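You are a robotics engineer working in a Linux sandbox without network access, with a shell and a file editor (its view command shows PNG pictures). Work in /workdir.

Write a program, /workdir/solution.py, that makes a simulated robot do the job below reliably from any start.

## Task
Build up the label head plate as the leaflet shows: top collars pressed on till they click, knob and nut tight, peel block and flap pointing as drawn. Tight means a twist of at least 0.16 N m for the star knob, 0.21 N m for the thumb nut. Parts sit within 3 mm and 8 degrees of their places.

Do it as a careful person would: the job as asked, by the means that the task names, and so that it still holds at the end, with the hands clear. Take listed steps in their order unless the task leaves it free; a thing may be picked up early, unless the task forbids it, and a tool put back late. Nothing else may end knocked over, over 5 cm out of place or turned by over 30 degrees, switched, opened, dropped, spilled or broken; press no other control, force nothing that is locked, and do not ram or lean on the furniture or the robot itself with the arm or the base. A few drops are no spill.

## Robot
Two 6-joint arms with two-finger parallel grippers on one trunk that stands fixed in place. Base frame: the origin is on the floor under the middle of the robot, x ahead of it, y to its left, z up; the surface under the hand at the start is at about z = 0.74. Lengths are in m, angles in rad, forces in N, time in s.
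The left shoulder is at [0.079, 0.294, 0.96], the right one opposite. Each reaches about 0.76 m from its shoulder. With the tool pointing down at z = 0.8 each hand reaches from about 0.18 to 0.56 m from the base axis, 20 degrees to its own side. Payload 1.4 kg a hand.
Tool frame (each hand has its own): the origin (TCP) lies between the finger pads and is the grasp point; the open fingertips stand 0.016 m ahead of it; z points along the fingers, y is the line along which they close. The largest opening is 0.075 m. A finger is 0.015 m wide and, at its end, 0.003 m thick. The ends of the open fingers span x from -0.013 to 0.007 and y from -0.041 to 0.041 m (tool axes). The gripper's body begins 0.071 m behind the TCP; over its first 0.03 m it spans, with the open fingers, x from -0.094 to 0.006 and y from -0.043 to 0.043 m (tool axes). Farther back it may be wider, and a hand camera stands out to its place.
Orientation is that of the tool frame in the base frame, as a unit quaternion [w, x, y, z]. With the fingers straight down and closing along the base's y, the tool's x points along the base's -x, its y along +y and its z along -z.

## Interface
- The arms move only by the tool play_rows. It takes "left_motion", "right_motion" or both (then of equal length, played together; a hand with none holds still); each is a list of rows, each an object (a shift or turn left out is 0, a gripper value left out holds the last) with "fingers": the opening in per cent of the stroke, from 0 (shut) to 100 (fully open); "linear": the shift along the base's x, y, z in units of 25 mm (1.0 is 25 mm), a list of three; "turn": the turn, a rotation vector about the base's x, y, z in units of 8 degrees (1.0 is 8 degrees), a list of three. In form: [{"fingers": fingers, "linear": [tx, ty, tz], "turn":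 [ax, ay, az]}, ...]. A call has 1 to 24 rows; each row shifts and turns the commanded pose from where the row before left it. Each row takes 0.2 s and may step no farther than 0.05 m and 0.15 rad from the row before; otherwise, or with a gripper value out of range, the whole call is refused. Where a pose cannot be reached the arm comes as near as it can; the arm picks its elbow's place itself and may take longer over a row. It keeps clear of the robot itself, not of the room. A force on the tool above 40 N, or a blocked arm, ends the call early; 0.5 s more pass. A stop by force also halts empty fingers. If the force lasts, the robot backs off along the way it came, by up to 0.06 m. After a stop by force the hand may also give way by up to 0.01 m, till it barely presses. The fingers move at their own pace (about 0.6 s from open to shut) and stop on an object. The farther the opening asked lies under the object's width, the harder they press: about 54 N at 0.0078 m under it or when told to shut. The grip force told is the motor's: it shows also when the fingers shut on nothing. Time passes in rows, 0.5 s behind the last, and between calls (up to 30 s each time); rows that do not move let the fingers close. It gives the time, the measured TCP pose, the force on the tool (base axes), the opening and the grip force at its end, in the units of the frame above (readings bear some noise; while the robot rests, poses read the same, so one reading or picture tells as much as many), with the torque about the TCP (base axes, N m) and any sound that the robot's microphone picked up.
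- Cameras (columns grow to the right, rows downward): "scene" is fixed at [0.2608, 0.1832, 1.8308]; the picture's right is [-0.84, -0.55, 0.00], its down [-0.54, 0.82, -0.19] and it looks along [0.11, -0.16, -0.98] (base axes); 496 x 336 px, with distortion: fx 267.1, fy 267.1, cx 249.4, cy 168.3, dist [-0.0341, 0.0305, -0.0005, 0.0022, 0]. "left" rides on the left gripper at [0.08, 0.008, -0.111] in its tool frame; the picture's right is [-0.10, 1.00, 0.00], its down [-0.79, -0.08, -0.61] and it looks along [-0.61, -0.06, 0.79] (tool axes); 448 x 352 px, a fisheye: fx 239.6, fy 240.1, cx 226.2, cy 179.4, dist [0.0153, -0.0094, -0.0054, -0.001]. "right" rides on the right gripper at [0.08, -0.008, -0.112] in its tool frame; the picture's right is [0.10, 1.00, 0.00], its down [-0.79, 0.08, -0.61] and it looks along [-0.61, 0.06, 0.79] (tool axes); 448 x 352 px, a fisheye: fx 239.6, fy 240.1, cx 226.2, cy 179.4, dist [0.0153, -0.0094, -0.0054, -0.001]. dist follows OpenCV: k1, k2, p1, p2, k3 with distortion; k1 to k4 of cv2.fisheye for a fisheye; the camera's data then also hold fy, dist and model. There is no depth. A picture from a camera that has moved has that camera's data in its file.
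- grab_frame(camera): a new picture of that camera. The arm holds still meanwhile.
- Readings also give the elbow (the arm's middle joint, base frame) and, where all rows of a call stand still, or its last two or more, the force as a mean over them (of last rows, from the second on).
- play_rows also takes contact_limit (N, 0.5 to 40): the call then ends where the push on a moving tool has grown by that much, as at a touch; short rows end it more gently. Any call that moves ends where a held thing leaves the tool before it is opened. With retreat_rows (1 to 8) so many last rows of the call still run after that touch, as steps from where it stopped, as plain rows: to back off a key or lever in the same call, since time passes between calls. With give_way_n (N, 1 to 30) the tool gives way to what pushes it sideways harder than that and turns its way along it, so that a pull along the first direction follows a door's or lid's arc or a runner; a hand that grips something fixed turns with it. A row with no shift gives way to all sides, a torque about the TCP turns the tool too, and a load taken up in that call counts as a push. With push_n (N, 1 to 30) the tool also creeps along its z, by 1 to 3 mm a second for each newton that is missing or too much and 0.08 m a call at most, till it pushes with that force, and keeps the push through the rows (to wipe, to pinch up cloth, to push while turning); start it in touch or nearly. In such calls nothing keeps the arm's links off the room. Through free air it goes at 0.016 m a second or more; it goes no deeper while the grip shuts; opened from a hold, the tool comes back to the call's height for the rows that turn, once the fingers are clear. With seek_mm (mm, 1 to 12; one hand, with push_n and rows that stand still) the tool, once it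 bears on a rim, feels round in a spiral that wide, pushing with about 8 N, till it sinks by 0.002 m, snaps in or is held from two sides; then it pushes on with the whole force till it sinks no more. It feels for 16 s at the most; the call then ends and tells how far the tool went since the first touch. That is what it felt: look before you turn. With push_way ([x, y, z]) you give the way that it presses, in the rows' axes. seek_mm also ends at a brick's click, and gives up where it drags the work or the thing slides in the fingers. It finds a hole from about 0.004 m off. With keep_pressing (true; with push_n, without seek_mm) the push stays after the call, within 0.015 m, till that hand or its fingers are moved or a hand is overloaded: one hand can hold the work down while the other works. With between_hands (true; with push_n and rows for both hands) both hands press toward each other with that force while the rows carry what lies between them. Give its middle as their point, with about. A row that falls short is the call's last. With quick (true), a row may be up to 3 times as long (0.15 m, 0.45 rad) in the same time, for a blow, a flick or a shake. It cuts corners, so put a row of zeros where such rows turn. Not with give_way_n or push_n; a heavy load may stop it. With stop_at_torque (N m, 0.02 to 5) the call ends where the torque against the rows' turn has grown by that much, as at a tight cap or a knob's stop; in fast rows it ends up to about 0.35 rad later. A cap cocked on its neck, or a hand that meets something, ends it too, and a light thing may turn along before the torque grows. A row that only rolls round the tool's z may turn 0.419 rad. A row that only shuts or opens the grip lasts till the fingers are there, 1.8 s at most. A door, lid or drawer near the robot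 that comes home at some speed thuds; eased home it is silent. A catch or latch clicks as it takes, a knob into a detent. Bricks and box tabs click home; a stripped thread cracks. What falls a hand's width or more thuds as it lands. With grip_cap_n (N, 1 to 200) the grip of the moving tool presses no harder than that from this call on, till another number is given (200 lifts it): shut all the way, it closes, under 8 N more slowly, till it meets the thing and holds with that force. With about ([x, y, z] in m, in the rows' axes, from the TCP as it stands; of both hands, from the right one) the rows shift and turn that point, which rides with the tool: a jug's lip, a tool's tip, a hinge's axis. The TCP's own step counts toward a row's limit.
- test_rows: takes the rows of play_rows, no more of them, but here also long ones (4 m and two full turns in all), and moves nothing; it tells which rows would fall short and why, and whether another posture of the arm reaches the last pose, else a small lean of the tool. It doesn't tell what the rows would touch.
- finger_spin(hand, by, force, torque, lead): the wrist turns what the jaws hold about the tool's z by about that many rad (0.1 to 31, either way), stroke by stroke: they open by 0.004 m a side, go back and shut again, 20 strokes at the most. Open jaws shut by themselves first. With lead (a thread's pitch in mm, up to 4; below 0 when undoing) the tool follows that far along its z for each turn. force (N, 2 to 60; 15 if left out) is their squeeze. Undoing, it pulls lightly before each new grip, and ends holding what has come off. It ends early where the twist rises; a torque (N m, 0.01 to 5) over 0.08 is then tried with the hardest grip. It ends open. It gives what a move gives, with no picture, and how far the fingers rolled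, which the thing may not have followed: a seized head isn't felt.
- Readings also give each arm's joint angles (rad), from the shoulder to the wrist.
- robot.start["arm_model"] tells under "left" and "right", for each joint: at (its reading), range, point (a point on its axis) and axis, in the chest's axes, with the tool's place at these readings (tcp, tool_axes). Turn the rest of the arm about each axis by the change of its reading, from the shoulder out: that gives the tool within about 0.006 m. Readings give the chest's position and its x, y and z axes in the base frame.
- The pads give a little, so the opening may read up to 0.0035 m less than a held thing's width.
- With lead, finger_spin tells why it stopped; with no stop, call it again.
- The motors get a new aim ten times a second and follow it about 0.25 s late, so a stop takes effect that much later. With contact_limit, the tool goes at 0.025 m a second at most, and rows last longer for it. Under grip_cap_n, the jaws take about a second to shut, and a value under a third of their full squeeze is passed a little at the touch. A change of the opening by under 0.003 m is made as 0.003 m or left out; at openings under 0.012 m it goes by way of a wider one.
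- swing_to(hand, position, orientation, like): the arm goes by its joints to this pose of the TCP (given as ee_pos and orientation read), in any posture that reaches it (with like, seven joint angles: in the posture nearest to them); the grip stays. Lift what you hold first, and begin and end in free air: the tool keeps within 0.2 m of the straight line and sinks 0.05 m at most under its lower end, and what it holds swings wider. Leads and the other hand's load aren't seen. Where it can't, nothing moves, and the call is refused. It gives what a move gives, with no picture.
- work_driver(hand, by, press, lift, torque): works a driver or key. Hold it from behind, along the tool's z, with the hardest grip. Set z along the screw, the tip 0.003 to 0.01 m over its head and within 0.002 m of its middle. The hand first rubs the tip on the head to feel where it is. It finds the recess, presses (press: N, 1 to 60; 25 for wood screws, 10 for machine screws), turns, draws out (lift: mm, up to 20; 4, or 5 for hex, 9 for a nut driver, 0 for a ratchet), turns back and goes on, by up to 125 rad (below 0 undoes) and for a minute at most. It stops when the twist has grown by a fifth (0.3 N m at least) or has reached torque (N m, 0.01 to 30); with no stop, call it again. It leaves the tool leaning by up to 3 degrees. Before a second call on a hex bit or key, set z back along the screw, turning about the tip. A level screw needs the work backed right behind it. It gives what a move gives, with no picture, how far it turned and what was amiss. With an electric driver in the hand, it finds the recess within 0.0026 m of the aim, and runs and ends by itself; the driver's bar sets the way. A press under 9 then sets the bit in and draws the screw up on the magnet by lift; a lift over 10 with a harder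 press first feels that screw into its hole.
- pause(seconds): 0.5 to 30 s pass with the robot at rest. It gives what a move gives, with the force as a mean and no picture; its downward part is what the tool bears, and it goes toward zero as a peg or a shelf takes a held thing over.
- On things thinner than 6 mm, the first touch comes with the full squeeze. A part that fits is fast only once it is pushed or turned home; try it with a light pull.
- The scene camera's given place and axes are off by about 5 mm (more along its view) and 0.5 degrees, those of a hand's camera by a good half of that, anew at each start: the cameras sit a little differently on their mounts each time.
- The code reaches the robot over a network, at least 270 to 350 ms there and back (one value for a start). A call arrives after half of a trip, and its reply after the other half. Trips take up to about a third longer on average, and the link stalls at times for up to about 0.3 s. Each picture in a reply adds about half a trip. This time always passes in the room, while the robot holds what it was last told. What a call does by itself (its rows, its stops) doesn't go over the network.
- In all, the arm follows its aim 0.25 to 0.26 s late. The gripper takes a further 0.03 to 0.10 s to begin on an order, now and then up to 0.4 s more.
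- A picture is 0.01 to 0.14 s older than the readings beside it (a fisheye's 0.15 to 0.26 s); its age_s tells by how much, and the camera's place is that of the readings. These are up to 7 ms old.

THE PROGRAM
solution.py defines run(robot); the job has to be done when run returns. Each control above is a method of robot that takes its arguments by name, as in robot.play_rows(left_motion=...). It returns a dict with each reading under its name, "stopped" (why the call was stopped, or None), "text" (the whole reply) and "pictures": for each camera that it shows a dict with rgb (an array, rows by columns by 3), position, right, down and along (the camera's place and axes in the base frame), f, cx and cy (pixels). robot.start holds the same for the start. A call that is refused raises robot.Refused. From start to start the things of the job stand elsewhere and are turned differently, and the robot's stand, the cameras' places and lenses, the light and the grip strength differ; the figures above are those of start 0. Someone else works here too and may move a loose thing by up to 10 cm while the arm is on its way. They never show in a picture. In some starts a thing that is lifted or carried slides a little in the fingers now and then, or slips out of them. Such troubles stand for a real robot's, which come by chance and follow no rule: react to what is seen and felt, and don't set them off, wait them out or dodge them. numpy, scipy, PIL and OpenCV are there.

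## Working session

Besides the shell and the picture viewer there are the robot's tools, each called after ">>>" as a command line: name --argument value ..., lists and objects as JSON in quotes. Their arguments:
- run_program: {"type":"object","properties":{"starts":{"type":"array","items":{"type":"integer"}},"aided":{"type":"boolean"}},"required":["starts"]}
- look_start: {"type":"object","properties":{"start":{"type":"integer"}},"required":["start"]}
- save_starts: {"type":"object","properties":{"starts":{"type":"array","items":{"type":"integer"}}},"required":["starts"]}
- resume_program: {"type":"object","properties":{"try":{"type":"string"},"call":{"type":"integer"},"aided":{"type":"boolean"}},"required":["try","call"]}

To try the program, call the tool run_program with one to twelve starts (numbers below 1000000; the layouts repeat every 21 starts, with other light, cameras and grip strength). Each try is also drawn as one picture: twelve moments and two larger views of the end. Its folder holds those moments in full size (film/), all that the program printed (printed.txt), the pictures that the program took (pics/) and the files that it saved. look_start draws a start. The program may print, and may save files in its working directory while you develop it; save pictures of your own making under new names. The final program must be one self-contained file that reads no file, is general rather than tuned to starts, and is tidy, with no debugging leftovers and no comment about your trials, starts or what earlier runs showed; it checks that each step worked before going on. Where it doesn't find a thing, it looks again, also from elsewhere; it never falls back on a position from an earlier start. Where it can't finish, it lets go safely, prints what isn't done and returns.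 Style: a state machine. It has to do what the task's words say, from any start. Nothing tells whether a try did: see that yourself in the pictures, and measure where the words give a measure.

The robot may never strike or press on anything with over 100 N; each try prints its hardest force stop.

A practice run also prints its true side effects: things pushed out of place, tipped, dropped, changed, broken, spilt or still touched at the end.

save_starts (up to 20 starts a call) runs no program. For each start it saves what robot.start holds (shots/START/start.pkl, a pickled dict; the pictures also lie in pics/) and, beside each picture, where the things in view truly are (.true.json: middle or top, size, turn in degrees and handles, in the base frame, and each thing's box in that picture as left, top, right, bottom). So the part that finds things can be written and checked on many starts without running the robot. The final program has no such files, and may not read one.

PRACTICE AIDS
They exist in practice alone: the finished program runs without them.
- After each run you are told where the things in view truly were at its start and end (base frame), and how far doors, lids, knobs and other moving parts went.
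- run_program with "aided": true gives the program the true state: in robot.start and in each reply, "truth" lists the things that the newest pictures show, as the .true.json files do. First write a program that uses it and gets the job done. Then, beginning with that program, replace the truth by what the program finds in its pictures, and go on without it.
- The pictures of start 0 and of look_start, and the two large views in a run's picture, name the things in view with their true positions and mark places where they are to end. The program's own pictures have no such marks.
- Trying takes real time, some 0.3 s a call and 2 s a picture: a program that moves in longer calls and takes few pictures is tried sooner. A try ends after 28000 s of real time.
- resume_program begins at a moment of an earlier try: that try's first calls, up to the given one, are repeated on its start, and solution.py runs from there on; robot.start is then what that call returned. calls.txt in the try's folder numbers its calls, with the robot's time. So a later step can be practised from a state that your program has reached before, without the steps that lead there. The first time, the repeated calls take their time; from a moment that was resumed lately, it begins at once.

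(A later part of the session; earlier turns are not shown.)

```bash
cd /workdir && cat src/90_job.py
```

```text
# ----------------------------------------------------------------------------------------------
# The job as a state machine: each state has a method of its name that returns the next state
# ----------------------------------------------------------------------------------------------

State = enum.Enum("State", "FIND_PLATE CALIBRATE SURVEY ARRANGE CHOOSE SEARCH PICK LIFT CARRY SET_DOWN INSERT SEAT "
                           "PRESS ENGAGE REGRIP TURN TIGHTEN RELEASE VERIFY LOST GIVE_UP FINISH")

VISITS_PER_STEP = {State.FIND_PLATE: 40, State.ARRANGE: 30, State.CHOOSE: 24, State.SEARCH: 10, State.PICK: 20,
                   State.LIFT: 20, State.CARRY: 20, State.SET_DOWN: 10, State.INSERT: 40, State.SEAT: 20,
                   State.PRESS: 5, State.ENGAGE: 8, State.REGRIP: 45, State.TURN: 45, State.TIGHTEN: 30}
SEARCH_TURNS = [-25, 0, 25]
# Attempts with one hold: how far aside they aim (mm), how wide they circle (mm), how hard they push (N).
FEELS = [(0, 1.2, 0), (0, 1.8, 1.5), (1.6, 1.8, 1.5), (1.8, 2.0, 1.5), (2.0, 2.2, 2), (2.5, 2.4, 2), (2.5, 3, 3)]
MOST_PULLS = 10
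SWEEP = [(30, 0.48), (55, 0.5), (45, 0.3), (0, 0.27), (5, 0.48), (-25, 0.48), (-45, 0.33)]
PLATE_VIEWS = [(0.32, 0, 0), (0.27, 55, 0), (0.27, -55, 0), (0.25, 0, 20), (0.26, 0, -10)]


class Job:
    def __init__(self, robot):
        self.robot = robot
        self.bench = Bench(robot)
        self.steps = list(LEAFLET)
        self.visits = collections.Counter()
        self.surveyed = self.plate_trusted = False
        self.pulls = 0
        self.arranged_at = None
        self.last_seen = None
        self.grasp = self.hold = None
        self.shunned = []
        self.thread_height = 0.0

    @property
    def step(self):
        return self.steps[0]

    def run(self, state=State.FIND_PLATE):
        while state is not State.FINISH:
            self.visits[state] += 1
            if state is not State.GIVE_UP and self.visits[state] > VISITS_PER_STEP.get(state, 12):
                state = State.GIVE_UP
            try:
                state = getattr(self, state.name.lower())()
            except self.robot.Refused as refusal:
                print("refused:", refusal)
                state = State.FINISH if state is State.GIVE_UP else State.GIVE_UP
        self.finish()

    def sweep(self):
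        """Pictures of the table from place to place, with the points that they aim at."""
        for arm in self.bench.arms:
            for angle, radius in SWEEP:
                point = arm.base + radius * direction(arm.inward * angle * DEG) + UP * TABLE
                view = self.bench.look_at(arm, point)
                if view:
                    yield view, point

    def find_plate(self):
        bench, plate = self.bench, self.bench.plate
        arms = sorted(bench.arms, key=lambda arm: arm.radius(plate.pose.p)) if plate.found else []
        views = itertools.chain((bench.look_at(arm, plate.pose.p) for arm in ([self.hold.arm] if self.hold else arms)),
                                (view for view, _ in self.sweep()))
        if not any(view and view.seen[plate] for view in views):
            return State.FIND_PLATE if self.visits[State.FIND_PLATE] < 2 else State.GIVE_UP
        if self.hold:
            self.plate_trusted = True
            return State.CARRY
        return State.ARRANGE if self.surveyed else State.CALIBRATE

    def calibrate(self):
        """Looks at the plate from many sides, which tells how each arm's readings are off."""
        bench = self.bench
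        for arm in sorted(bench.arms, key=lambda arm: arm.parked):
            views = [bench.look_at(arm, bench.plate.pose.p, distance, roll * DEG, tilt * DEG)
                     for distance, roll, tilt in PLATE_VIEWS]
            for view in views:
                if view and view.seen[bench.plate]:
                    bench.map.add(view)
        return State.CHOOSE if self.surveyed else State.SURVEY

    def survey(self):
        for view, point in self.sweep():
            self.bench.take_stock(view, point, 0.2)
        self.surveyed = True
        return State.ARRANGE

    def arrange(self):
        """Slides the plate to where the hands reach all of its posts."""
        pull = self.pulls < MOST_PULLS and best_pull(self.bench, self.steps, self.pulls >= MOST_PULLS - 2)
        if pull:
            self.pulls += 1
            drag_plate(self.bench, *pull)
            return State.FIND_PLATE
        moved, self.pulls, self.arranged_at = self.pulls, 0, self.bench.plate.pose
        return State.CALIBRATE if moved else State.CHOOSE

    def choose(self):
        """Picks the part and the grasp for the next step; failing that, one for moving the part nearer."""
        bench, parts = self.bench, self.bench.loose(self.step.shape)
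        if np.abs(bench.plate.pose.apply(PLATE.corners) - self.arranged_at.apply(PLATE.corners)).max() > 25 * MM:
            return State.ARRANGE
        options = [(200 + cost, grasp) for part in parts for cost, grasp in grasps(bench, part, part.pose)[:1]]
        options += [best_grasp(bench, part, part.pose, self.step, self.shunned) for part in parts if part.pose.lean < TIPPED]
        options = [(cost + 300 * (bench.stands(grasp.part) and not bench.on_plate(grasp.origin.p)), grasp)
                   for cost, grasp in options if grasp]
        self.grasp = min(options, key=lambda option: option[0], default=(0, None))[1]
        return State.PICK if self.grasp else State.SEARCH

    def search(self):
        """Looks for the next step's part where it was last seen, then all over the table. A single picture
        does not tell which way up a part lies, so at first it only counts where that makes no difference."""
        bench, shape, searches = self.bench, self.step.shape, self.visits[State.SEARCH]
        turn = SEARCH_TURNS[searches % len(SEARCH_TURNS)]
        for part in bench.loose(shape):
            part.found = bool(grasps(bench, part, part.pose))
        known = len(bench.loose(shape))
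        if self.last_seen is not None and bench.recover(self.step, self.last_seen, turn):
            return State.CHOOSE
        for view, point in self.sweep():
            for _, pose in bench.strays([view], shape, point, 0.2)[:1]:
                bench.recover(self.step, at_height(pose.p[None], TABLE)[0], turn)
            if len(bench.loose(shape)) <= known and (shape.reversible or searches > 1):
                bench.take_stock(view, point, 0.2)
            if len(bench.loose(shape)) > known:
                break
        return State.CHOOSE

    def pick(self):
        bench, grasp, arm, expected = self.bench, self.grasp, self.grasp.arm, self.grasp.origin
        self.last_seen = expected.apply(grasp.grip.point) * [1, 1, 0] + UP * TABLE
        bench.use(arm)
        arm.travel(grasp.tool.raised(APPROACH), grasp.opening)
        if bench.stands(grasp.part):
            bench.take_stock(bench.observe(arm), self.last_seen, 0.13)
            found = [part for part in bench.loose(self.step.shape) if np.linalg.norm(part.pose.p - expected.p) < 12 * MM
                     and (not part.shape.oblong or abs(wrap(part.pose.yaw - expected.yaw)) < 15 * DEG)]
            if not found:
                return State.CHOOSE
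            grasp.part = found[0]
        else:
            bench.observe(arm, grasp.part)
        hold = Hold(bench, grasp, self.step)
        if self.approach() and hold.close():
            self.hold = hold
            return State.SEAT if hold.adopt_post() else State.LIFT
        self.shunned.append(grasp.heading)
        grasp.part.found = False
        arm.set_gap(grasp.opening)
        arm.slide(arm.pose.raised(APPROACH), 0.015)
        return State.SEARCH

    def approach(self):
        """Lowers the open fingers round the part; tells whether it was where it should be."""
        grasp, arm, misses = self.grasp, self.grasp.arm, 0
        for above in (22 * MM, 0.0):
            arm.slide(grasp.tool.raised(above), 0.012)
            misses += self.bench.observe(arm, grasp.part).seen[grasp.part] is False
        if misses == 2 and self.bench.stands(grasp.part) and len(self.shunned) < 2:
            return False
        if np.linalg.norm(arm.pose.p - grasp.tool.p) > 2 * MM:
            arm.slide(grasp.tool)
        return True

    def lift(self):
        hold = self.hold
        hold.arm.slide(hold.arm.pose.raised(APPROACH), 0.015)
        if not hold.firm:
            return State.LOST
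        self.bench.observe(hold.arm, hold.part)
        return State.SET_DOWN if hold.tipped else State.CARRY

    def carry(self):
        hold, arm, step = self.hold, self.hold.arm, self.step
        cost, yaw = best_placing(self.bench, arm, hold.part, hold.part.variable.value, step)
        if yaw is None:
            return State.SET_DOWN
        hold.yaw = yaw
        if step.twist:
            hold.yaw += min(hold.free_turn(1), 50 * DEG)
        arm.travel(hold.tool(hover_height(step)))
        if not hold.firm:
            return State.LOST
        trusted, self.plate_trusted = self.plate_trusted, False
        return State.INSERT if hold.look() or trusted else State.FIND_PLATE

    def set_down(self):
        """Leaves the part on the table, upright or nearer to it, where it can be taken in a better way."""
        hold, arm, part = self.hold, self.hold.arm, self.hold.part
        pose = resting_pose(self.bench, arm, part, self.step, arm.gap, hold.tipped) or self.grasp.origin
        arm.travel(hold.tool_for(pose).raised(APPROACH))
        if not hold.firm:
            return State.LOST
        self.bench.observe(arm, part)
        arm.slide(hold.tool_for(pose).raised(-3 * MM), 0.008, heed=0.0)
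        if not hold.firm:
            return State.LOST
        hold.open()
        part.put(Pose.level([*part.pose.p[:2], pose.p[2]], part.pose.yaw), spread(3, 0.4, 0.1, 3))
        part.found, self.hold, self.last_seen = not hold.tipped, None, at_height(pose.p[None], TABLE)[0]
        back = withdrawn(arm.target)
        arm.follow(line(arm.target, back, 0.006) + [back] + line(back, back.raised(APPROACH), 0.015))
        return State.CHOOSE if part.found else State.SEARCH

    def insert(self):
        """Threads the part onto each post that it meets; each new attempt feels about on another side."""
        hold, step = self.hold, self.step
        if hold.attempts == len(FEELS):
            return State.SET_DOWN
        offset, radius, push = FEELS[hold.attempts]
        aside = direction(2.4 * self.visits[State.INSERT]) * offset * MM
        hold.attempts += 1
        for ceiling, top in zip([math.inf, *step.entries], step.entries):
            if hold.height < top - ENTERED:
                continue
            if ceiling > top + 15 * MM:
                hold.hover(top, aside)
            if not hold.firm:
                return State.LOST
            hold.wriggle(top + 3 * MM, top - 8 * MM, radius * MM, 5.0 if step.clicks else push, aside)
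            if hold.height > top - ENTERED and step.rest < top - ENTERED:
                hold.touches(top - 0.5 * MM)
                return State.INSERT if hold.firm else State.LOST
        return State.SEAT

    def seat(self):
        """Slides the part down its post."""
        hold, step = self.hold, self.step
        if hold.height > step.rest + 3 * MM:
            hold.arm.slide(hold.tool(step.rest - 4 * MM), 0.004, heed=0.0)
        for push in (4.0, 9.0):
            if hold.height > step.rest + 2.5 * MM:
                hold.wriggle(step.rest, step.rest - 4 * MM, 1.5 * MM, push)
                hold.look()
        if not hold.firm:
            return State.LOST
        if hold.height > step.rest + 4 * MM:
            hold.arm.slide(hold.tool(hover_height(step)), 0.008)
            return State.INSERT if hold.look() else State.FIND_PLATE
        return State.ENGAGE if step.twist else State.PRESS if step.clicks else State.RELEASE

    def press(self):
        hold = self.hold
        if hold.press():
            return State.RELEASE
        if not hold.firm:
            return State.LOST
        if self.visits[State.PRESS] > 1 and hold.resists_pull():
            return State.RELEASE
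        hold.look()
        return State.PRESS

    def engage(self):
        """Starts the thread, and tries it with a light pull before the fingers let go."""
        hold, step = self.hold, self.step
        height = hold.height if hold.height < step.rest - 3 * MM else step.rest
        went = hold.screw(height - 4 * MM, hold.free_turn(-1))
        if hold.resists_pull():
            self.thread_height = max(step.seat, height - went / math.tau * THREAD_PITCH)
            return State.REGRIP
        if not hold.firm:
            return State.LOST
        hold.arm.slide(hold.tool(hover_height(step)), 0.008)
        return State.CARRY

    def regrip(self):
        """Lets go, stands the hand upright, turns it back, and takes the threaded part again."""
        bench, hold, arm, height = self.bench, self.hold, self.hold.arm, self.thread_height
        hold.open()
        axis = bench.plate.pose @ self.step.on_plate(height, hold.yaw)
        point = axis.apply(hold.grip.point)
        hold.part.put(grip_at(point, arm.azimuth(point)).inverse() @ axis, np.zeros(6), arm)
        first, last = swing_of(arm, arm.target), hold.free_turn(1)
        way = line(arm.target, hold.tool(height, first))
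        way += eased(lambda share: hold.tool(height, first + (last - first) * share))
        if arm.follow(way + way[-1:] * 3, heed=0.3):
            hold.yaw += last
        else:
            arm.travel(hold.tool(height + APPROACH))
            arm.slide(hold.tool(height), 0.008)
        bench.observe(arm, bench.plate)
        if np.linalg.norm(hold.tool(height).p - arm.pose.p) > 2.5 * MM:
            arm.slide(hold.tool(height), heed=0.3)
        arm.set_gap(0.0)
        return State.TURN if hold.firm else State.LOST

    def turn(self):
        hold = self.hold
        room = hold.free_turn(-1)
        went = hold.screw(self.thread_height, room)
        self.thread_height = max(self.step.seat, self.thread_height - went / math.tau * THREAD_PITCH)
        return State.TIGHTEN if went < room - 10 * DEG or abs(hold.arm.moment[2]) > SEATED_TWIST else State.REGRIP

    def tighten(self):
        """Ends the turning once the part is near its seat and takes well over the twist that is asked.
        Such a twist higher up may be friction in the wrist, or else the part is lower than reckoned."""
        twist = self.hold.tighten()
        if twist > self.step.twist + 0.15:
            if self.thread_height < self.step.seat + 2.5 * MM:
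                return State.RELEASE
            self.thread_height -= 0.5 * MM
        return State.TURN if twist < SEATED_TWIST and self.hold.free_turn(-1) > 45 * DEG else State.REGRIP

    def release(self):
        hold, step = self.hold, self.step
        hold.open()
        hold.part.put(step.on_plate(step.seat, hold.yaw), np.zeros(6), self.bench.plate)
        self.hold = None
        hold.arm.slide(hold.arm.pose.raised(hover_height(step) - step.seat + 15 * MM), 0.015)
        return State.VERIFY

    def verify(self):
        """Looks whether the part sits at its place, if need be from several sides."""
        bench, step, arm, part = self.bench, self.step, self.grasp.arm, self.grasp.part
        place = bench.plate.pose.apply(step.place + UP * step.seat)
        views = itertools.chain([bench.observe(arm, bench.plate)], (bench.look_at(arm, place, 0.22, roll * DEG, 15 * DEG)
                                                      for roll in (45, -45, 0)))
        if any(view and bench.sits(view, part, step) for view in views):
            self.steps.pop(0)
            self.visits.clear()
            self.shunned, self.last_seen = [], None
            return State.CHOOSE if self.steps else State.FINISH
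        part.found, part.parent, self.last_seen = False, None, place
        return State.SEARCH

    def lost(self):
        """The part has left the fingers."""
        arm, part, width = self.hold.arm, self.hold.part, self.hold.width
        self.last_seen = arm.pose.p * [1, 1, 0] + UP * TABLE
        part.found, part.parent, self.hold = False, None, None
        arm.travel(arm.pose.raised(max(0.0, TRAVEL_HEIGHT - arm.pose.p[2])), width + RELEASE_ROOM)
        return State.SEARCH

    def give_up(self):
        """Leaves a held part on its thread, or else on the table."""
        hold = self.hold
        if hold and hold.firm and not (hold.height < self.step.entries[0] - MM and self.visits[State.SEAT]):
            self.set_down()
        elif hold:
            hold.open()
        return State.FINISH

    def finish(self):
        for arm in self.bench.arms:
            arm.park()
        if self.steps:
            print("not done:", ", ".join(step.shape.name for step in self.steps))


def run(robot):
    Job(robot).run()
```

```bash
cd /workdir && cat src/40_vision.py
```

```text
# ----------------------------------------------------------------------------------------------
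# Vision: fitting a shape's edges to a hand camera's picture
# ----------------------------------------------------------------------------------------------

FIT_FLOOR = np.diag(np.square(spread(0.15, 0.3, 0.05, 0.05)))
VIEW_DOUBT = np.diag(np.square(spread(0.8, 0.8, 1, 1)))
SIZE_DOUBT = 0.07
PATCH = np.array([[0, 0, 0], [2, 0, 0], [-2, 0, 0], [0, 2, 0], [0, -2, 0]]) * MM
PLATE_CONTRAST = np.array([-0.6, 1.35, -0.4])


def camera_pose(picture):
    axes = np.column_stack([picture["right"], picture["down"], picture["along"]])
    return Pose(Rotation.from_matrix(axes).as_matrix(), picture["position"])


def is_table(colours):
    return (colours @ [-1.0, 2.0, -1.0] > 0.055 * (colours.sum(axis=-1) + 20)) & (colours[..., 1] > colours[..., 0])


class View:
    """One fisheye picture. Points are given in the camera's frame."""

    def __init__(self, arm, picture):
        self.arm = arm
        self.image = np.asarray(picture["rgb"], np.float32)
        self.focal = np.array([picture["f"], picture["fy"]])
        self.centre = np.array([picture["cx"], picture["cy"]])
        self.warp = np.r_[1.0, picture["dist"]][::-1]
        self.joints, self.gap = arm.joints, arm.gap
        colours = cv2.blur(self.image, (5, 5))[::4, ::4].reshape(-1, 3)
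        self.table_colour = np.median(colours[is_table(colours)] if is_table(colours).any() else colours, axis=0)

    @property
    def camera(self):
        """Where the picture was taken, by all that is known now."""
        return self.arm.pose_at(self.joints) @ self.arm.mount.value

    def project(self, points):
        off_axis = np.maximum(np.hypot(points[..., 0], points[..., 1]), 1e-9)
        angle = np.minimum(np.arctan2(off_axis, points[..., 2]), 1.3)
        scale = angle * np.polyval(self.warp, angle ** 2) / off_axis
        return points[..., :2] * scale[..., None] * self.focal + self.centre

    def sample(self, pixels):
        grid = pixels.astype(np.float32).reshape(len(pixels), -1, 2)
        colours = cv2.remap(self.image, grid, None, cv2.INTER_LINEAR, borderMode=cv2.BORDER_REPLICATE)
        return colours.reshape(*pixels.shape[:-1], 3)

    def colour_miss(self, colours, shape):
        """How unlike the shape's colour the colours are; up to 1 counts as alike."""
        red, green, blue = np.moveaxis(np.log((colours + 5) / (self.table_colour + 5)), -1, 0)
        seen = np.stack([(red + green + blue) / 3, (red - blue) / 2, (2 * green - red - blue) / 4], axis=-1)
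        leeway = [0.6, 0.1 + 0.3 * abs(shape.colour[1]), 0.08]
        return np.linalg.norm((seen - shape.colour) / leeway, axis=-1)

    def framed(self, pixels, border=4):
        size = np.array(self.image.shape[1::-1])
        inside = ((pixels > border) & (pixels < size - 1 - border)).all(axis=-1)
        return inside & (np.linalg.norm((pixels - self.centre) / self.focal, axis=-1) < 1.0)

    def shows(self, points, things=(), margin=1.5 * MM):
        """Whether each point is in the picture, with neither the hand nor the things before it."""
        shown = self.framed(self.project(points))
        solids = hand_solids(self.arm.mount.value.inverse(), self.gap)
        to_camera = self.camera.inverse()
        solids += [(solid, pose) for thing in things for pose in [to_camera @ thing.pose]
                   for solid in thing.shape.solids]
        for solid, pose in solids:
            shown &= ~solid.hides(pose.local(np.zeros(3)), pose.local(points), margin)
        return shown

    def find_edges(self, pixels, normals, soft, reach, contrast):
        """How far along its normal the likeliest edge lies from each pixel, and how strong it is.

        A soft edge may show as a step or as a line."""
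        steps = np.arange(-reach - 3, reach + 3.1, 0.5)
        sideways = normals[:, None, None, ::-1] * [1, -1] * np.array([-1.0, 0.0, 1.0])[:, None]
        lines = pixels[:, None, None] + normals[:, None, None] * steps[:, None, None] + sideways
        colours = self.sample(lines).mean(axis=2)
        change = 2 * gaussian_filter1d(colours, 1.5, axis=1, order=1)
        strength = np.linalg.norm(change, axis=2) / math.sqrt(3) if contrast is None else change @ contrast
        if soft.any():
            slope, curve = (gaussian_filter1d(colours[soft], 2.0, axis=1, order=k, truncate=6) for k in (1, 2))
            strength[soft] = 2 * np.sqrt((slope ** 2 + (1.6 * curve) ** 2).mean(axis=2))
        before, middle, after = strength[:, 5:-7], strength[:, 6:-6], strength[:, 7:-5]
        peaks = np.where((middle >= before) & (middle > after), np.maximum(middle, 0), 0)
        best = np.arange(len(pixels)), (np.sqrt(peaks) / (1 + (steps[6:-6] / reach) ** 2)).argmax(axis=1)
        bend = np.minimum(before[best] - 2 * middle[best] + after[best], -1e-6)
        return steps[6:-6][best[1]] + np.clip(0.25 * (before[best] - after[best]) / bend, -0.5, 0.5), peaks[best]


class Fit:
    """The pose of a shape in the camera's frame that suits both the picture and a prior guess."""

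    def __init__(self, view, shape, guess, covariance, reaches, others=(), may_lean=False):
        self.view, self.shape, self.pose = view, shape, guess
        self.turns = np.eye(3) if may_lean or shape is PLATE else np.outer(*[view.camera.R[2]] * 2)
        self.information, self.slope = np.zeros((6, 6)), np.zeros(6)
        self.count, self.share, self.quality, self.surprise = 0, 0.0, 0.0, 0.0
        for reach in reaches:
            if not self._match(reach, others):
                self.quality = 0.0
                return
            for _ in range(3):
                self._weigh(0.12 * reach + 0.05)
                away = guess.twist_to(self.pose)
                goal = covariance @ np.linalg.solve(np.eye(6) + self.information @ covariance,
                                                    self.information @ away - self.slope)
                self.pose = guess.nudged(goal)
        misses = self._weigh(0.4)
        away = guess.twist_to(self.pose)
        self.surprise = math.sqrt(away @ np.linalg.solve(covariance + self.doubt, away))
        self.quality = np.average(self.strong & (np.abs(misses) < 0.8 + 0.5 * self.soft), weights=1 - 0.6 * self.soft)

    def _match(self, reach, others):
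        points, outward, tangents, soft = self.shape.edges(self.pose.local(np.zeros(3)))
        shown = self.view.shows(self.pose.apply(points), others)
        self.expected = shown.sum()
        if self.shape is PLATE and reach < 3 and shown.any():
            within, beyond = (self.view.sample(self.view.project(self.pose.apply(points + side * outward)[:, None] + PATCH))
                              .mean(axis=1) for side in (-7 * MM, 7 * MM))
            shown &= is_table(beyond) & (is_table(within) | ((beyond - within) @ PLATE_CONTRAST > 12))
        self.count, self.share = shown.sum(), shown.mean()
        if self.count < 12:
            return False
        self.points, self.soft = points[shown], soft[shown]
        pixels, beside, ahead = (self.view.project(self.pose.apply(self.points + offset * 0.1 * MM))
                                 for offset in (0, outward[shown], tangents[shown]))
        self.normals = unit(ahead - pixels)[:, ::-1] * [1, -1]
        self.normals *= np.sign(((beside - pixels) * self.normals).sum(axis=1))[:, None]
        contrast = PLATE_CONTRAST if self.shape is PLATE else None
        offsets, strength = self.view.find_edges(pixels, self.normals, self.soft, reach, contrast)
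        self.edges = pixels + self.normals * offsets[:, None]
        self.strong = (strength > 2.0) & self.view.framed(self.edges)
        self.trust = self.strong * strength / (strength + 4.0) * (1 - 0.6 * self.soft)
        return True

    def _weigh(self, scale):
        points = self.pose.apply(self.points)
        misses, *moved = (((self.view.project(points + shift) - self.edges) * self.normals).sum(axis=1)
                          for shift in (0, *np.eye(3) * 1e-5))
        gradient = (np.column_stack(moved) - misses[:, None]) / 1e-5
        rows = np.c_[gradient, np.cross(points - self.pose.p, gradient) @ self.turns]
        weights = self.trust / (scale ** 2 + misses ** 2)
        self.information, self.slope = rows.T @ (rows * weights[:, None]), rows.T @ (misses * weights)
        return misses

    @property
    def doubt(self):
        """The error that more edge points would not lessen, most of it in the distance told by size."""
        depth = np.r_[self.pose.p * np.linalg.norm(self.pose.p), np.zeros(3)] * SIZE_DOUBT
        return FIT_FLOOR + np.outer(depth, depth) * (self.shape is not PLATE)

    @property
    def colour_miss(self):
        inner = self.pose.apply(0.75 * self.points + 0.25 * self.shape.middle)
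        return self.view.colour_miss(np.median(self.view.sample(self.view.project(inner)), axis=0), self.shape)

    @property
    def good(self):
        if self.shape is PLATE:
            return self.quality > 0.86 and self.count > max(25, 0.35 * self.expected)
        return self.quality > 0.5 and self.colour_miss < 1

    @property
    def plausible(self):
        """Good enough for a part that is known to be near: shade or glare may have changed its colour."""
        return bool(self.quality > 0.5 and self.colour_miss < 1.8)

    def fuse_into(self, thing):
        arm = self.view.arm
        damping = np.linalg.inv(np.eye(6) + self.information @ self.doubt)
        thing.belief.fuse(lambda: arm.camera.inverse() @ thing.pose, thing.inputs | arm.camera_inputs,
                          self.pose, damping @ self.information, damping @ self.slope)


def fit_near(view, shape, guess, covariance, others=(), may_lean=False):
    """Fits a shape near a pose in the camera's frame, searching as widely as that pose is unsure."""
    shift, turn = (math.sqrt(np.trace(block)) for block in (covariance[:3, :3], covariance[3:, 3:]))
    blur = (shift + turn * shape.radius / 2) / np.linalg.norm(guess.p) * view.focal[0]
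    reaches = [reach for reach in (30, 20, 12, 7, 4) if reach < 2.5 * blur] + [2.5, 2]
    return Fit(view, shape, guess, covariance, reaches, others, may_lean)


def in_camera_axes(view, sigma, frame=None):
    """The covariance of a pose with these standard deviations along a frame's axes, or else the table's."""
    axes = np.kron(np.eye(2), view.camera.R.T @ (frame.pose.R if frame else np.eye(3)))
    return axes @ np.diag(np.square(sigma)) @ axes.T


def fit_thing(view, thing, others=(), slack=np.zeros(6)):
    """Fits a thing where it is believed to be, or as far from there as the slack allows."""
    def relative():
        return view.arm.camera.inverse() @ thing.pose

    covariance = thing.belief.uncertainty(relative, thing.inputs | view.arm.camera_inputs)
    covariance += in_camera_axes(view, slack, thing.parent)
    return fit_near(view, thing.shape, relative(), covariance, others, slack[4] > 0 or thing.pose.lean > TIPPED)


class Overhead:
    """A picture's edges, redrawn on a level plane and sorted by their direction."""

    DIRECTIONS = 16

    def __init__(self, view, height, pitch, half, contrast=None):
        self.view, self.camera, self.height, self.pitch = view, view.camera, height, pitch
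        self.size = 2 * round(half / pitch)
        self.corner = self.camera.p[:2] - half
        cells = np.moveaxis(np.mgrid[:self.size, :self.size], 0, -1)
        points = self.camera.local(self.points(cells.reshape(-1, 2)))
        self.image = cv2.GaussianBlur(view.sample(view.project(points).reshape(cells.shape)), (0, 0), 0.8)
        self.shown = view.shows(points, margin=3 * MM).reshape(self.size, self.size)
        slopes = np.stack(np.gradient(self.image, axis=(0, 1)), axis=-1) * 100 / view.table_colour.mean()
        self.edges = []
        for angle in np.arange(self.DIRECTIONS) * 2 * math.pi / self.DIRECTIONS:
            along, across = (slopes @ direction(angle + turn)[:2] for turn in (0, math.pi / 2))
            if contrast is None:
                strength = (np.linalg.norm(along, axis=-1) - np.linalg.norm(across, axis=-1)) / math.sqrt(3)
            else:
                strength = along @ contrast - np.abs(across @ contrast)
            strength = np.maximum(cv2.dilate(strength.astype(np.float32), np.ones((3, 3))), 0) ** 2
            self.edges.append(np.where(self.shown, strength / (strength + 6), 0.2).astype(np.float32))

    def points(self, cells):
        return at_height(self.corner + cells * self.pitch, self.height)

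    def match(self, shape, pose, reach):
        """How well the shape's edges agree with the picture when it is shifted by up to `reach` cells."""
        eye = self.camera.p
        points, outward, tangents, _ = shape.edges(pose.local(eye))
        chosen = np.linspace(0, len(points) - 1, min(len(points), 48)).astype(int)
        rays = [pose.apply(points[chosen] + offset * MM) - eye for offset in (0, outward[chosen], tangents[chosen])]
        cells, beside, ahead = (((eye + ray * (self.height - eye[2]) / ray[:, 2:])[:, :2] - self.corner) / self.pitch
                                for ray in rays)
        normals = (ahead - cells)[:, ::-1] * [1, -1]
        normals *= np.sign(((beside - cells) * normals).sum(axis=1))[:, None]
        kinds = np.round(np.arctan2(normals[:, 1], normals[:, 0]) / (2 * math.pi) * self.DIRECTIONS).astype(int)
        cells = np.round(cells).astype(int) - reach
        side = 2 * reach + 1
        if cells.min() < 0 or cells.max() + side > self.size:
            return np.zeros((side, side))
        return sum(self.edges[kind][i:i + side, j:j + side] for kind, (i, j) in zip(kinds, cells)) / len(cells)

    def tiles(self, shape, side, centre, radius):
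        """The middles of those squares around the centre in which the shape's colour shows."""
        alike = ((self.view.colour_miss(self.image, shape) < 1) & self.shown).astype(np.float32)
        share = cv2.blur(alike, (round(side / self.pitch),) * 2, borderType=cv2.BORDER_CONSTANT)
        grid = np.mgrid[-8:9, -8:9].reshape(2, -1).T * side
        middles = centre[:2] + grid[np.linalg.norm(grid, axis=1) < radius]
        cells = np.clip((middles - self.corner) / self.pitch, 0, self.size - 1).astype(int)
        return middles[share[cells[:, 0], cells[:, 1]] > 0.01]

    def guesses(self, shape, middles, side, count, attitudes=None):
        """The likeliest poses, with their scores, in the squares with these middles; upright ones by default."""
        if attitudes is None:
            attitudes = shape.level_attitudes(4 * self.pitch)
        reach, found = math.ceil(side / 2 / self.pitch), []
        for middle, attitude in itertools.product(at_height(middles, TRAY_FLOOR), attitudes):
            pose = shape.lying(attitude, middle)
            scores = self.match(shape, pose, reach)
            shift = (np.array(np.unravel_index(scores.argmax(), scores.shape)) - reach) * self.pitch
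            found.append((scores.max(), pose.shifted(np.r_[shift, 0])))
        best = []
        for score, pose in sorted(found, key=lambda item: -item[0]):
            if len(best) < count and all(np.linalg.norm(pose.p - other.p) > 6 * self.pitch
                                         or pose.R[:, 2] @ other.R[:, 2] < 0.85 for _, other in best):
                best.append((score, pose))
        return best


def digit_contrast(view, pose):
    """The contrast of the faintest post number that a plate at this pose would show."""
    patch = np.mgrid[-3:4, -3:4].reshape(2, -1).T * 2.0
    patches = [pose.apply(at_height((patch + digit) * MM, 0)) for digit in DIGITS]
    greys = [view.sample(view.project(points)).mean(axis=1) for points in patches if view.shows(points).all()]
    if len(greys) < 2:
        return 0.0
    return min(np.percentile(grey, 88) - np.percentile(grey, 10) for grey in greys) / view.table_colour.mean()


def sight_plate(view, others=(), expected_yaw=None):
    """Finds the plate anywhere in a picture. Its numbers tell its ends apart, unless its yaw is expected."""
    overhead = Overhead(view, PLATE_TOP, 4 * MM, 0.6, PLATE_CONTRAST)
    camera, half_turn = view.camera, Pose.level(np.zeros(3), math.pi)
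    covariance = in_camera_axes(view, spread(8, 2, 0.5, 3) if view.arm.calibrated else spread(8, 10, 3, 3))
    for _, guess in overhead.guesses(PLATE, camera.p[None], 0.5, 3):
        fit = fit_near(view, PLATE, camera.inverse() @ guess.raised(PLATE_TOP - guess.p[2]), covariance, others)
        if fit.quality < 0.88 or fit.share < 0.55 or fit.count < 0.7 * fit.expected:
            continue
        ways = [fit.pose, fit.pose @ half_turn]
        if expected_yaw is None:
            right = [digit_contrast(view, way) > 0.3 for way in ways]
        else:
            right = [abs(wrap((camera @ way).yaw - expected_yaw)) < 60 * DEG for way in ways]
        if sum(right) == 1:
            return fit_near(view, PLATE, ways[right.index(True)], covariance / 9, others)
    return None


def sight_parts(view, floor_at, centre, radius):
    """Fits of the upright parts around the centre; where several shapes suit one place, the best wins."""
    overhead, camera, rated = Overhead(view, TRAY_FLOOR + 10 * MM, 1.25 * MM, 0.36), view.camera, []
    covariance = in_camera_axes(view, spread(2, 1.5, 0, 5))
    for shape in GRIPS:
        middles = overhead.tiles(shape, 0.06, centre, radius)
        for score, guess in overhead.guesses(shape, middles, 0.06, 8):
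            guess = guess.raised(floor_at(view, shape, guess) - TRAY_FLOOR)
            if score > 0.55:
                fit = fit_near(view, shape, camera.inverse() @ guess, covariance)
                if fit.good and fit.share > 0.7 and fit.quality + score > 1.35:
                    rated.append((fit.quality + 0.5 * score - 0.3 * fit.colour_miss, fit))
    fits = []
    for _, fit in sorted(rated, key=lambda item: -item[0]):
        if not any(overlap(fit.shape, camera @ fit.pose, other.shape, camera @ other.pose) for other in fits):
            fits.append(fit)
    return fits


def suspects(view, floor_at, shape, centre, radius):
    """Rough poses at which the shape may lie around the centre, whichever way up."""
    overhead = Overhead(view, TRAY_FLOOR + 10 * MM, 1.25 * MM, 0.36)
    middles = overhead.tiles(shape, 0.09, centre, radius)
    for count, attitudes in ((10, shape.level_attitudes(5 * MM, True)), (30, shape.tipped_attitudes())):
        for score, pose in overhead.guesses(shape, middles, 0.09, count, attitudes):
            ray = overhead.camera.p - pose.apply(shape.middle)
            if score > 0.42:
                yield pose.shifted(ray / ray[2] * (floor_at(view, shape, pose) - TRAY_FLOOR))


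def snapped(view, shape, pose, reach=10):
    """The pose in the camera's frame, shifted by up to `reach` pixels to where most of its edges find one."""
    points, _, tangents, _ = shape.edges(pose.local(np.zeros(3)))
    pixels, ahead = (view.project(pose.apply(points + offset * 0.1 * MM)) for offset in (0, tangents))
    normals = unit(ahead - pixels)[:, ::-1] * [1, -1]
    steps = np.arange(-1.5 * reach - 2, 1.5 * reach + 2.1, 0.5)
    colours = view.sample(pixels[:, None] + normals[:, None] * steps[:, None])
    strength = np.linalg.norm(2 * gaussian_filter1d(colours, 2, axis=1, order=1), axis=2) / math.sqrt(3)
    shifts = np.mgrid[-reach:reach + 1, -reach:reach + 1].reshape(2, -1).T
    columns = np.round(2 * (normals @ shifts.T - steps[0])).astype(int)
    votes = np.take_along_axis(strength / (strength + 4), columns, axis=1).mean(axis=0)
    best = shifts[(votes - 0.1 * (shifts ** 2).sum(axis=1) / reach ** 2).argmax()]
    return pose.shifted(np.r_[best / view.focal, 0] * np.linalg.norm(pose.p))


def fit_across(views, shape, pose, others):
    """Fits a shape to several pictures, free to lean unless it is level. Gives a rating of about 1, and the pose."""
    level = abs(pose.R[2, 2]) > 0.9999
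    depth = np.r_[unit(pose.p - views[0].camera.p) * 12 * MM, np.zeros(3)]
    covariance = np.diag(np.square(spread(3, 3, 0.1 if level else 9, 6))) + np.outer(depth, depth)
    for _ in range(2):
        ratings = []
        for view in views:
            camera = view.camera
            axes = np.kron(np.eye(2), camera.R)
            guess, doubt = camera.inverse() @ pose, axes.T @ (covariance + VIEW_DOUBT) @ axes
            fit = fit_near(view, shape, guess, doubt, others, not level)
            if fit.quality < 0.85:
                near = Fit(view, shape, snapped(view, shape, guess), doubt, [2.5, 2], others, not level)
                fit = near if near.quality > fit.quality else fit
            if fit.share > 0.45 and fit.count >= 12:
                ratings.append(fit.quality - 0.3 * max(0.0, fit.colour_miss - 0.7))
                if ratings[0] < 0.5:
                    return 0.0, pose
                information = axes @ np.linalg.solve(np.eye(6) + fit.information @ fit.doubt, fit.information) @ axes.T
                pose = pose.nudged(covariance @ np.linalg.solve(covariance + VIEW_DOUBT, pose.twist_to(camera @ fit.pose)))
                covariance = np.linalg.inv(np.linalg.inv(covariance)
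                                           + np.linalg.solve(np.eye(6) + information @ VIEW_DOUBT, information))
        if len(ratings) < min(2, len(views)):
            return 0.0, pose
        covariance = covariance + VIEW_DOUBT
    return np.mean(ratings) + 0.06 * level, pose


def overlap(shape, pose, other_shape, other_pose):
    """Whether two shapes, seen from above, claim the same place."""
    outline, other = pose.apply(shape.surface)[:, :2], other_pose.apply(other_shape.surface)[:, :2]
    hulls = [cv2.convexHull((points / MM).astype(np.float32)) for points in (outline, other)]
    return cv2.intersectConvexConvex(*hulls)[0] > 0.35 * min(map(cv2.contourArea, hulls))
```

```bash
cd /workdir && ls dev runs | head -150 && cat build.sh tools_e.py && cat dev/short.py && python dev/short.py 36 | head -40
```

```text
dev:
base.py
batch.py
batch2.py
bias.py
cal1.py
cal2.py
cal3.py
calls.py
dropset.py
e_all.py
e_body.py
e_cal.py
e_drop.py
e_rec.py
e_seek.py
e_survey.py
e_t.py
e_views.py
e_x.py
fing.py
harness.py
lib.py
ov.py
parts1.py
parts2.py
pf.py
posts.py
posts2.py
recset.py
replay.py
set6.py
shapecal.py
short.py
snapset.py
sum.py
t6.py
t6.sh
t6all.py
t_bias.py
t_block.py
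t_body.py
t_body2.py
t_body3.py
t_ekf.py
t_hand.py
t_parts.py
t_pl.py
t_plan.py
t_plate.py
t_right.py
t_s2.py
t_s3.py
t_s4.py
t_s5.py
t_slide.py
t_slip.py
t_slip2.py
t_stray.py
tr.sh
ts.sh
ts2.sh
ts3.sh
v2.py
v3.py
v_stray.py
x_common.py

runs:
002_start1
003_start3
004_start3
005_start3
006_start3
007_start2
008_start2
008_start6
009_start2
010_start2
011_start0
012_start0
013_start0
014_start0
015_start0
016_start0
017_start12
018_start12
019_start12
020_start12
021_start12
022_start33
022_start54
023_start105
023_start106
023_start107
023_start108
023_start109
023_start110
023_start111
023_start112
023_start113
023_start114
023_start115
023_start116
024_start3
025_start0
025_start3
025_start4
025_start7
026_start0
026_start1
026_start3
026_start4
026_start7
026_start8
027_start0
027_start1
027_start4
027_start8
028_start10
028_start11
028_start13
028_start2
028_start5
028_start9
029_start10
029_start2
029_start5
029_start9
030_start1
030_start11
030_start6
030_start7
031_start14
031_start15
031_start16
031_start17
031_start18
031_start19
032_start0
033_start12
033_start14
033_start3
033_start6
034_start23
034_start24
034_start26
034_start39
035_start10
035_start2
#!/bin/sh
# build.sh final | dev | exp FILE | lib
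cd /workdir
case $1 in
 final) cat src/*.py > solution.py;;
 dev) cat src/*.py dev/harness.py $2 > solution.py;;
 lib) cat src/*.py > tmp/sol.$$; mv tmp/sol.$$ tmp/sol.py;;
esac
def sub(f,a,b,n=1):
    f='/workdir/'+f; s=open(f).read(); assert a in s,(f,a); open(f,'w').write(s.replace(a,b,n))
def between(f,a,b,new):
    """replace from the start of a up to (not including) b"""
    f='/workdir/'+f; s=open(f).read(); i=s.index(a); j=len(s) if b is None else s.index(b,i+len(a)); open(f,'w').write(s[:i]+new+s[j:])
exec(open('dev/lib.py').read())
for pat in sys.argv[1:]:
  for d in sorted(glob.glob('runs/%03d_start*'%int(pat))):
    L=pickle.load(open(d+'/log.pkl','rb')); S=sorted(pickle.load(open(d+'/snaps.pkl','rb')),key=lambda k:k[0])
    for i,(n,k,r) in enumerate(L):
        for key in r:
            if 'reach' in key:
                side=key.split()[0]; st=[s for s in S if s[0]<i][-1][1] if S and S[0][0]<i else ''
                print(d[5:],i,st,side,len(k.get(side+'_motion',[])),(np.array(r[side+'_ee_pos'])*1e3).round(),(np.array(r[side+'_joint angles'])[[0,1,3,4,5,6]]/DEG).round(0),str(r[key])[:150])
036_start31 645 PICK right 24 [ 477. -542.  864.] [-32.  72.  18.  88.  87.   6.] row 22 (row 22: joint 4 at its end (1 is at the shoulder); short by 0.011 m and 0.017 rad)
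036_start32 426 PRESS left 10 [298.  14. 814.] [ 51.  18. 128.   4.  94.   7.] row 4 (row 4: the arm would meet the robot's body; short by 0.005 m and 0.017 rad)
036_start32 429 PRESS left 10 [298.  13. 814.] [ 51.  18. 128.   4.  94.   7.] row 1 (row 1: the arm would meet the robot's body; short by 0.003 m and 0.017 rad)
```

```bash
cd /workdir && cat dev/harness.py 2>/dev/null | head -220; cat dev/e_all.py dev/e_rec.py; cat dev/lib.py
```

```text
# ---- dev harness
import pickle, io, time, traceback, zlib, base64
np.set_printoptions(precision=1, suppress=True, linewidth=170)
FITS = []; SNAPS = {}; LINES = []
U = np.array([1e3, 1e3, 1e3, 57.3, 57.3, 57.3])
SHN = {'label head plate': PLATE, 'wipe-down flap': FLAP, **{s.name: s for s in GRIPS}}
class Rec:
    def __init__(s, robot):
        s.r = robot; s.log = [('start', {}, robot.start)]; s.start = robot.start; s.Refused = robot.Refused; s.truth = robot.start.get('truth'); s.t = 0; s.base = 0
    def __getattr__(s, n):
        f = getattr(s.r, n)
        def g(**k):
            r = f(**k); s.log.append((n, k, r)); s.t = r.get('t', s.t)
            if n == 'grab_frame': s.truth = r.get('truth')
            if r.get('stopped') and 'stop_at_torque' not in k: say('  STOPPED', r['stopped'][:150])
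            for key in r:
                if 'out of reach' in key: say('  STOPPED short', str(r[key])[:110])
            if r.get('heard'): say('  heard', r['heard'])
            return r
        return g
    def save(s):
        pickle.dump(s.log, open('log.pkl', 'wb')); pickle.dump(FITS, open('fits.pkl', 'wb')); pickle.dump(SNAPS, open('snaps.pkl', 'wb'))
        open('trace.txt', 'w').write('\n'.join(LINES) + '\n')
REC = None
def say(*a):
    LINES.append('%4d %4.0f ' % (REC.base + len(REC.log) - 1, REC.t) + ' '.join(str(x) for x in a))
def true_pose(t):
    sh = SHN[t['name']]; y = t['yaw'] * DEG; c = np.array(t['centre'], float)
    c[2] = PLATE_TOP if sh is PLATE else c[2] - sh.height / 2
    return Pose.level(c - direction(y) * {FLAP: .0193, PEEL_BLOCK: .0353}.get(sh, 0), y)
def err(th):
    c = [(true_pose(t), t) for t in (REC.truth or []) if SHN.get(t['name']) is th.shape]
    if not c: return ''
    p, t = min(c, key=lambda x: np.linalg.norm(x[0].p - th.pose.p))
    return 'err%s yaw%.1f lean%.0f/%s' % ((th.pose.p - p.p) * 1e3, wrap(th.pose.yaw - p.yaw, th.shape.period or 1e-9) / DEG, th.pose.lean / DEG, t.get('tilt'))
_fit = Fit.__init__; LASTFIT = {}
def _fit2(self, view, shape, *a, **k):
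    _fit(self, view, shape, *a, **k); LASTFIT.setdefault(shape, []).append(self)
Fit.__init__ = _fit2
def keep(f):
    if f.count >= 12 and hasattr(f, 'edges'): FITS.append((REC.base + len(REC.log) - 1, f.shape.name, f.view.project(f.pose.apply(f.points)), f.edges, f.strong, f.quality))
def fs(sh):
    F = LASTFIT.get(sh, [])[:2]
    for f in F[-1:]: keep(f)
    return '/'.join('n%d%s q%.2f s%.1f' % (f.count, '(%d)' % f.expected if f.expected > f.count + 3 else '', f.quality, f.surprise) + (' c%.1f' % f.colour_miss if sh is not PLATE and f.count >= 12 else '') for f in F)
def wrapm(cls, name, after):
    f = getattr(cls, name)
    def g(self, *a, **k):
        r = f(self, *a, **k); after(self, r, *a, **k); return r
    setattr(cls, name, g)
def _obs(b, v, arm, *things):
    say('  see', arm.side[0], ' | '.join('%s %s %s %s' % (t.shape.name[:5], str(s)[0], fs(t.shape), err(t)) for t, s in v.seen.items())); LASTFIT.clear()
wrapm(Bench, 'observe', _obs); FUSED = [0]
wrapm(Fit, 'fuse_into', lambda f, r, th: FUSED.__setitem__(0, th.variable.value.p[2]))
def _stock(b, r, v, c, rad):
    say('  stock', ' '.join(p.shape.name[:2] + p.shape.name[-2:] for p in b.loose()))
    if REC.truth:
        for p in b.loose():
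            c = [np.linalg.norm((true_pose(t).p - p.pose.p)[:2]) for t in REC.truth if SHN.get(t['name']) is p.shape]
            if c and .03 < min(c) and np.linalg.norm((p.pose.p - v.camera.p)[:2]) < .2: say('    odd', p.shape.name, p.pose.p * 1e3, err(p))
    LASTFIT.clear()
wrapm(Bench, 'take_stock', _stock)
def _sits(b, r, v, part, step):
    f = LASTFIT[part.shape][-1]; LASTFIT[part.shape] = [f]
    say('  sits', r, fs(part.shape), 'share %.2f' % f.share, 'z%.1f' % (FUSED[0] * 1e3 - step.seat * 1e3), err(part)); LASTFIT.clear()
wrapm(Bench, 'sits', _sits)
def _strays(b, r, views, shape, c, rad, *a):
    LASTFIT.clear(); say('  strays', len(views), ' '.join('%.2f%s l%.0f' % (q, p.apply(shape.middle) * 1e3, p.lean / DEG) for q, p in r[:2]))
wrapm(Bench, 'strays', _strays)
def rel(h):
    q = h.bench.plate.pose.inverse() @ h.part.pose
    return 'at%s lean%.1f yaw%.1f gap%.1f' % ((q.p - h.step.place) * 1e3, q.lean / DEG, wrap(q.yaw - h.yaw) / DEG, h.arm.gap * 1e3)
def frc(h):
    r = [x[2] for x in REC.log if x[0] != 'grab_frame'][-1]; return 'F%s M%.2f' % (np.array(r[h.arm.side + '_ft_force']), h.arm.moment[2])
for n in 'hover wriggle press screw resists_pull tighten touches'.split():
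    wrapm(Hold, n, lambda h, r, *a, n=n, **k: say(' ', n, '' if r is None else round(float(r), 2), rel(h), frc(h)))
wrapm(Hold, 'close', lambda h, r: say('  close', r, 'gap%.1f' % (h.arm.gap * 1e3), h.part.variable.value.apply(h.grip.point) * 1e3 if r else ''))
_drag = drag_plate
def drag_plate(b, arm, h, sh):
    p = b.plate.pose; _drag(b, arm, h, sh); say('  drag', arm.side, h * 1e3, sh * 1e3, p.p * 1e3, round(p.yaw / DEG), '->', b.plate.pose.p * 1e3, round(b.plate.pose.yaw / DEG))
SHARED = [PLATE, *GRIPS, *GRIPS.values(), *LEAFLET, *State]
class Pk(pickle.Pickler):
    def persistent_id(s, o):
        if o is REC: return 'robot'
        if type(o).__name__ in ('Shape', 'Grip', 'Step', 'State'): return next((i for i, x in enumerate(SHARED) if x is o), None)
    def reducer_override(s, o):
        if isinstance(o, type) and globals().get(o.__name__) is o: return eval, ('__import__("builtins")._G["%s"]' % o.__name__,)
        if type(o).__name__ == 'TableMap': return type(o), (), {'bare': o.bare}
        return NotImplemented
class Un(pickle.Unpickler):
    def persistent_load(s, i): return REC if i == 'robot' else SHARED[i]
import builtins; builtins._G = globals()
def snap(job, state):
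    f = io.BytesIO(); Pk(f).dump((job, state)); return zlib.compress(f.getvalue())
def unsnap(b): return Un(io.BytesIO(zlib.decompress(b))).load()
DEPTH = [0]
def wrap_state(st):
    name = st.name.lower(); f = getattr(Job, name)
    def g(job):
        if st.name not in ('TURN', 'REGRIP') or job.visits[st] % 4 == 1:
            try: SNAPS[(REC.base + len(REC.log) - 1, st.name)] = snap(job, st)
            except Exception as e: say('snap failed', repr(e))
        x = ''
        if st is State.PICK: x = '%s tilt%.0f swing%.0f %s' % (job.grasp.arm.side, job.grasp.tilt / DEG, swing_of(job.grasp.arm, job.grasp.tool) / DEG, job.grasp.part.pose.p * 1e3)
        say(st.name, job.step.shape.name if job.steps else '', job.visits[st], x); t = time.process_time()
        if st.name in ('GIVE_UP',) or (st.name == 'LOST' and not globals().get('ORDER')): print(LINES[-1])
        r = f(job)
        if time.process_time() - t > 8: say('  cpu %.0f' % (time.process_time() - t))
        if job.steps and len(job.steps) <= STOP_AT: return State.FINISH
        return r
    setattr(Job, name, g)
for st in State: wrap_state(st)
STOP_AT = 0; RESUME = None
def main(r):
    if RESUME:
        r.base, b = RESUME; job, st = unsnap(base64.b64decode(b)); job.visits[st] -= 1; job.run(st)
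    else: Job(r).run()
def run(robot):
    global REC
    REC = Rec(robot); t = time.time()
    try: main(REC)
    except Exception: say(traceback.format_exc()); print('CRASH', LINES[-1][-200:])
    finally: REC.save(); print('calls', len(REC.log), 'pics', sum(x[0] == 'grab_frame' for x in REC.log), 't', REC.t, 'real %.0f' % (time.time() - t))
STOP_AT = 0
ORDER = [3, 6, 11, 13, 14, 12, 9, 0, 10]
def main(r):
    job = Job(r); b = job.bench; st = State.FIND_PLATE
    while st is not State.CHOOSE: job.visits[st] += 1; st = getattr(job, st.name.lower())()
    rng = np.random.default_rng(int(abs(b.plate.pose.p[0]) * 1e5))
    def things(): return r.grab_frame(camera='scene')['truth']
    def until_carry(st):
        while st not in (State.CARRY, State.SEAT, State.GIVE_UP):
            job.visits[st] += 1
            if job.visits[st] > (5 if st is State.SEARCH else 8): return False
            st = getattr(job, st.name.lower())()
        return st is not State.GIVE_UP
    def nearest(p): return min((x for x in things() if SHN.get(x['name']) is job.step.shape), key=lambda x: np.linalg.norm(x['centre'] - p), default=None)
    for k in ORDER:
        job.steps = [LEAFLET[k]]; job.hold = job.last_seen = None; job.visits.clear(); job.shunned = []
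        if not until_carry(State.CHOOSE): continue
        h = job.hold; arm = h.arm; home = job.grasp.origin
        goal = b.plate.pose.apply(job.step.place); start = arm.pose
        for _ in range(80):
            p = start.p + (goal - start.p) * rng.uniform(0.15, 0.95); p[2] = TRAVEL_HEIGHT - 0.01
            t = Pose(start.R, p).turned(p, arm.azimuth(p) - arm.azimuth(start.p))
            t = t.nudged(np.r_[0, 0, 0, direction(rng.uniform(0, 6.3)) * rng.uniform(35, 60) * DEG])
            if arm.reaches(t) and arm.radius(p) < 0.5: break
        else: t = start.raised(TRAVEL_HEIGHT - start.p[2])
        arm.travel(t); at = arm.pose.p
        arm.set_gap(STROKE); r.pause(seconds=1.0); x = nearest(at); t0 = r.t; job.visits.clear()
        say('DROP', job.step.shape.name, 'from', at * 1e3, 'to', x and np.array(x['centre']) * 1e3, 'tilt', x and x['tilt'], 'on plate', x and bool(b.on_plate(np.array(x['centre']))))
        ok = until_carry(State.LOST); x = nearest(job.hold.arm.pose.p) if ok else None
        say('RESULT', job.step.shape.name, ok, x and x['tilt'], 'time', round(r.t - t0), 'setdowns', job.visits[State.SET_DOWN], 'searches', job.visits[State.SEARCH])
        if job.hold:
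            keep_ = resting_pose; globals()['resting_pose'] = lambda *a: None; job.grasp.origin = home
            if job.hold.tool_for(home) and job.hold.arm.reaches(job.hold.tool_for(home).raised(APPROACH)): job.set_down(); globals()['resting_pose'] = keep_
            else: globals()['resting_pose'] = keep_; job.set_down()
    job.steps = []; job.finish()
import sys, os, pickle, glob, time, subprocess
sys.path[:0]=['/workdir']
import tools_m as M
exec(subprocess.check_output('cat /workdir/src/*.py'+('' if os.environ.get('BARE') else ' /workdir/dev/harness.py'),shell=True).decode())
np.set_printoptions(precision=2, suppress=True, linewidth=170)
class Fake:
    Refused=type('Refused',(Exception,),{})
    def __init__(s,start): s.start=start
SH={'label head plate':PLATE,'wipe-down flap':FLAP,**{s.name:s for s in GRIPS}}
def tpose(t):
    sh=SH[t['name']]; y=t['yaw']*DEG; c=np.array(t['centre'],float); c[2]=PLATE_TOP if sh is PLATE else t['foot_top_z'][0]
    c-=direction(y)*{FLAP:.0193,PEEL_BLOCK:.0353}.get(sh,0)
    return Pose.level(c,y)
def setview(arm,rep):
    pic=rep['pictures'][arm.side]; arm._take_reading(camera_pose(pic)@arm.nominal_mount.inverse()); return View(arm,pic)
def overlay(rgb,items,z=3,box=None):
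    im=M.up(M.gam(rgb,0.7),z).copy()
    for px,ed,st in items:
        for p,e,s in zip(px,ed,st):
            cv2.circle(im,tuple(((p+.5)*z*16-8).astype(int)),24,(255,0,0),-1,shift=4)
            if s: cv2.circle(im,tuple(((e+.5)*z*16-8).astype(int)),18,(0,255,0),-1,shift=4)
    if box is not None: x,y,w=[int(v*z) for v in box]; im=np.pad(im,((w,w),(w,w),(0,0)))[y:y+2*w,x:x+2*w]
    return im
def fitpx(f): return f.view.project(f.pose.apply(f.points)),f.edges,f.strong
def snaps(run): return pickle.load(open(M.rundir(run)+'/snaps.pkl','rb'))
def jobat(run,state=None,call=None,k=0):
    global REC
    REC=Rec(Fake(M.load(0))); S=snaps(run)
    key=[x for x in S if state in (None,x[1]) and call in (None,x[0])][k]
    return unsnap(S[key])[0]
def mapim(b,extra=()):
    m=b.map; im=np.zeros(TableMap.CELLS+(3,),np.uint8); im[m.bare]=(0,90,0)
    im=cv2.resize(np.ascontiguousarray(im[::-1,::-1][:,30:310]),None,fx=2,fy=2,interpolation=cv2.INTER_NEAREST)
    px=lambda P:np.int32(np.c_[(.7-P[:,1])*400,(.85-P[:,0])*400])
    for pose,col in [(b.plate.pose,(255,0,0)),*extra]:
        cv2.polylines(im,[px(pose.apply(PLATE.prisms[0].top))],True,col,1)
        for p in px(pose.apply(at_height(np.array(POSTS)*MM,0))): cv2.circle(im,tuple(p),2,col,-1)
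    for p in b.loose(): cv2.circle(im,tuple(px(p.pose.p[None])[0]),3,(255,255,255),-1)
    return im
```

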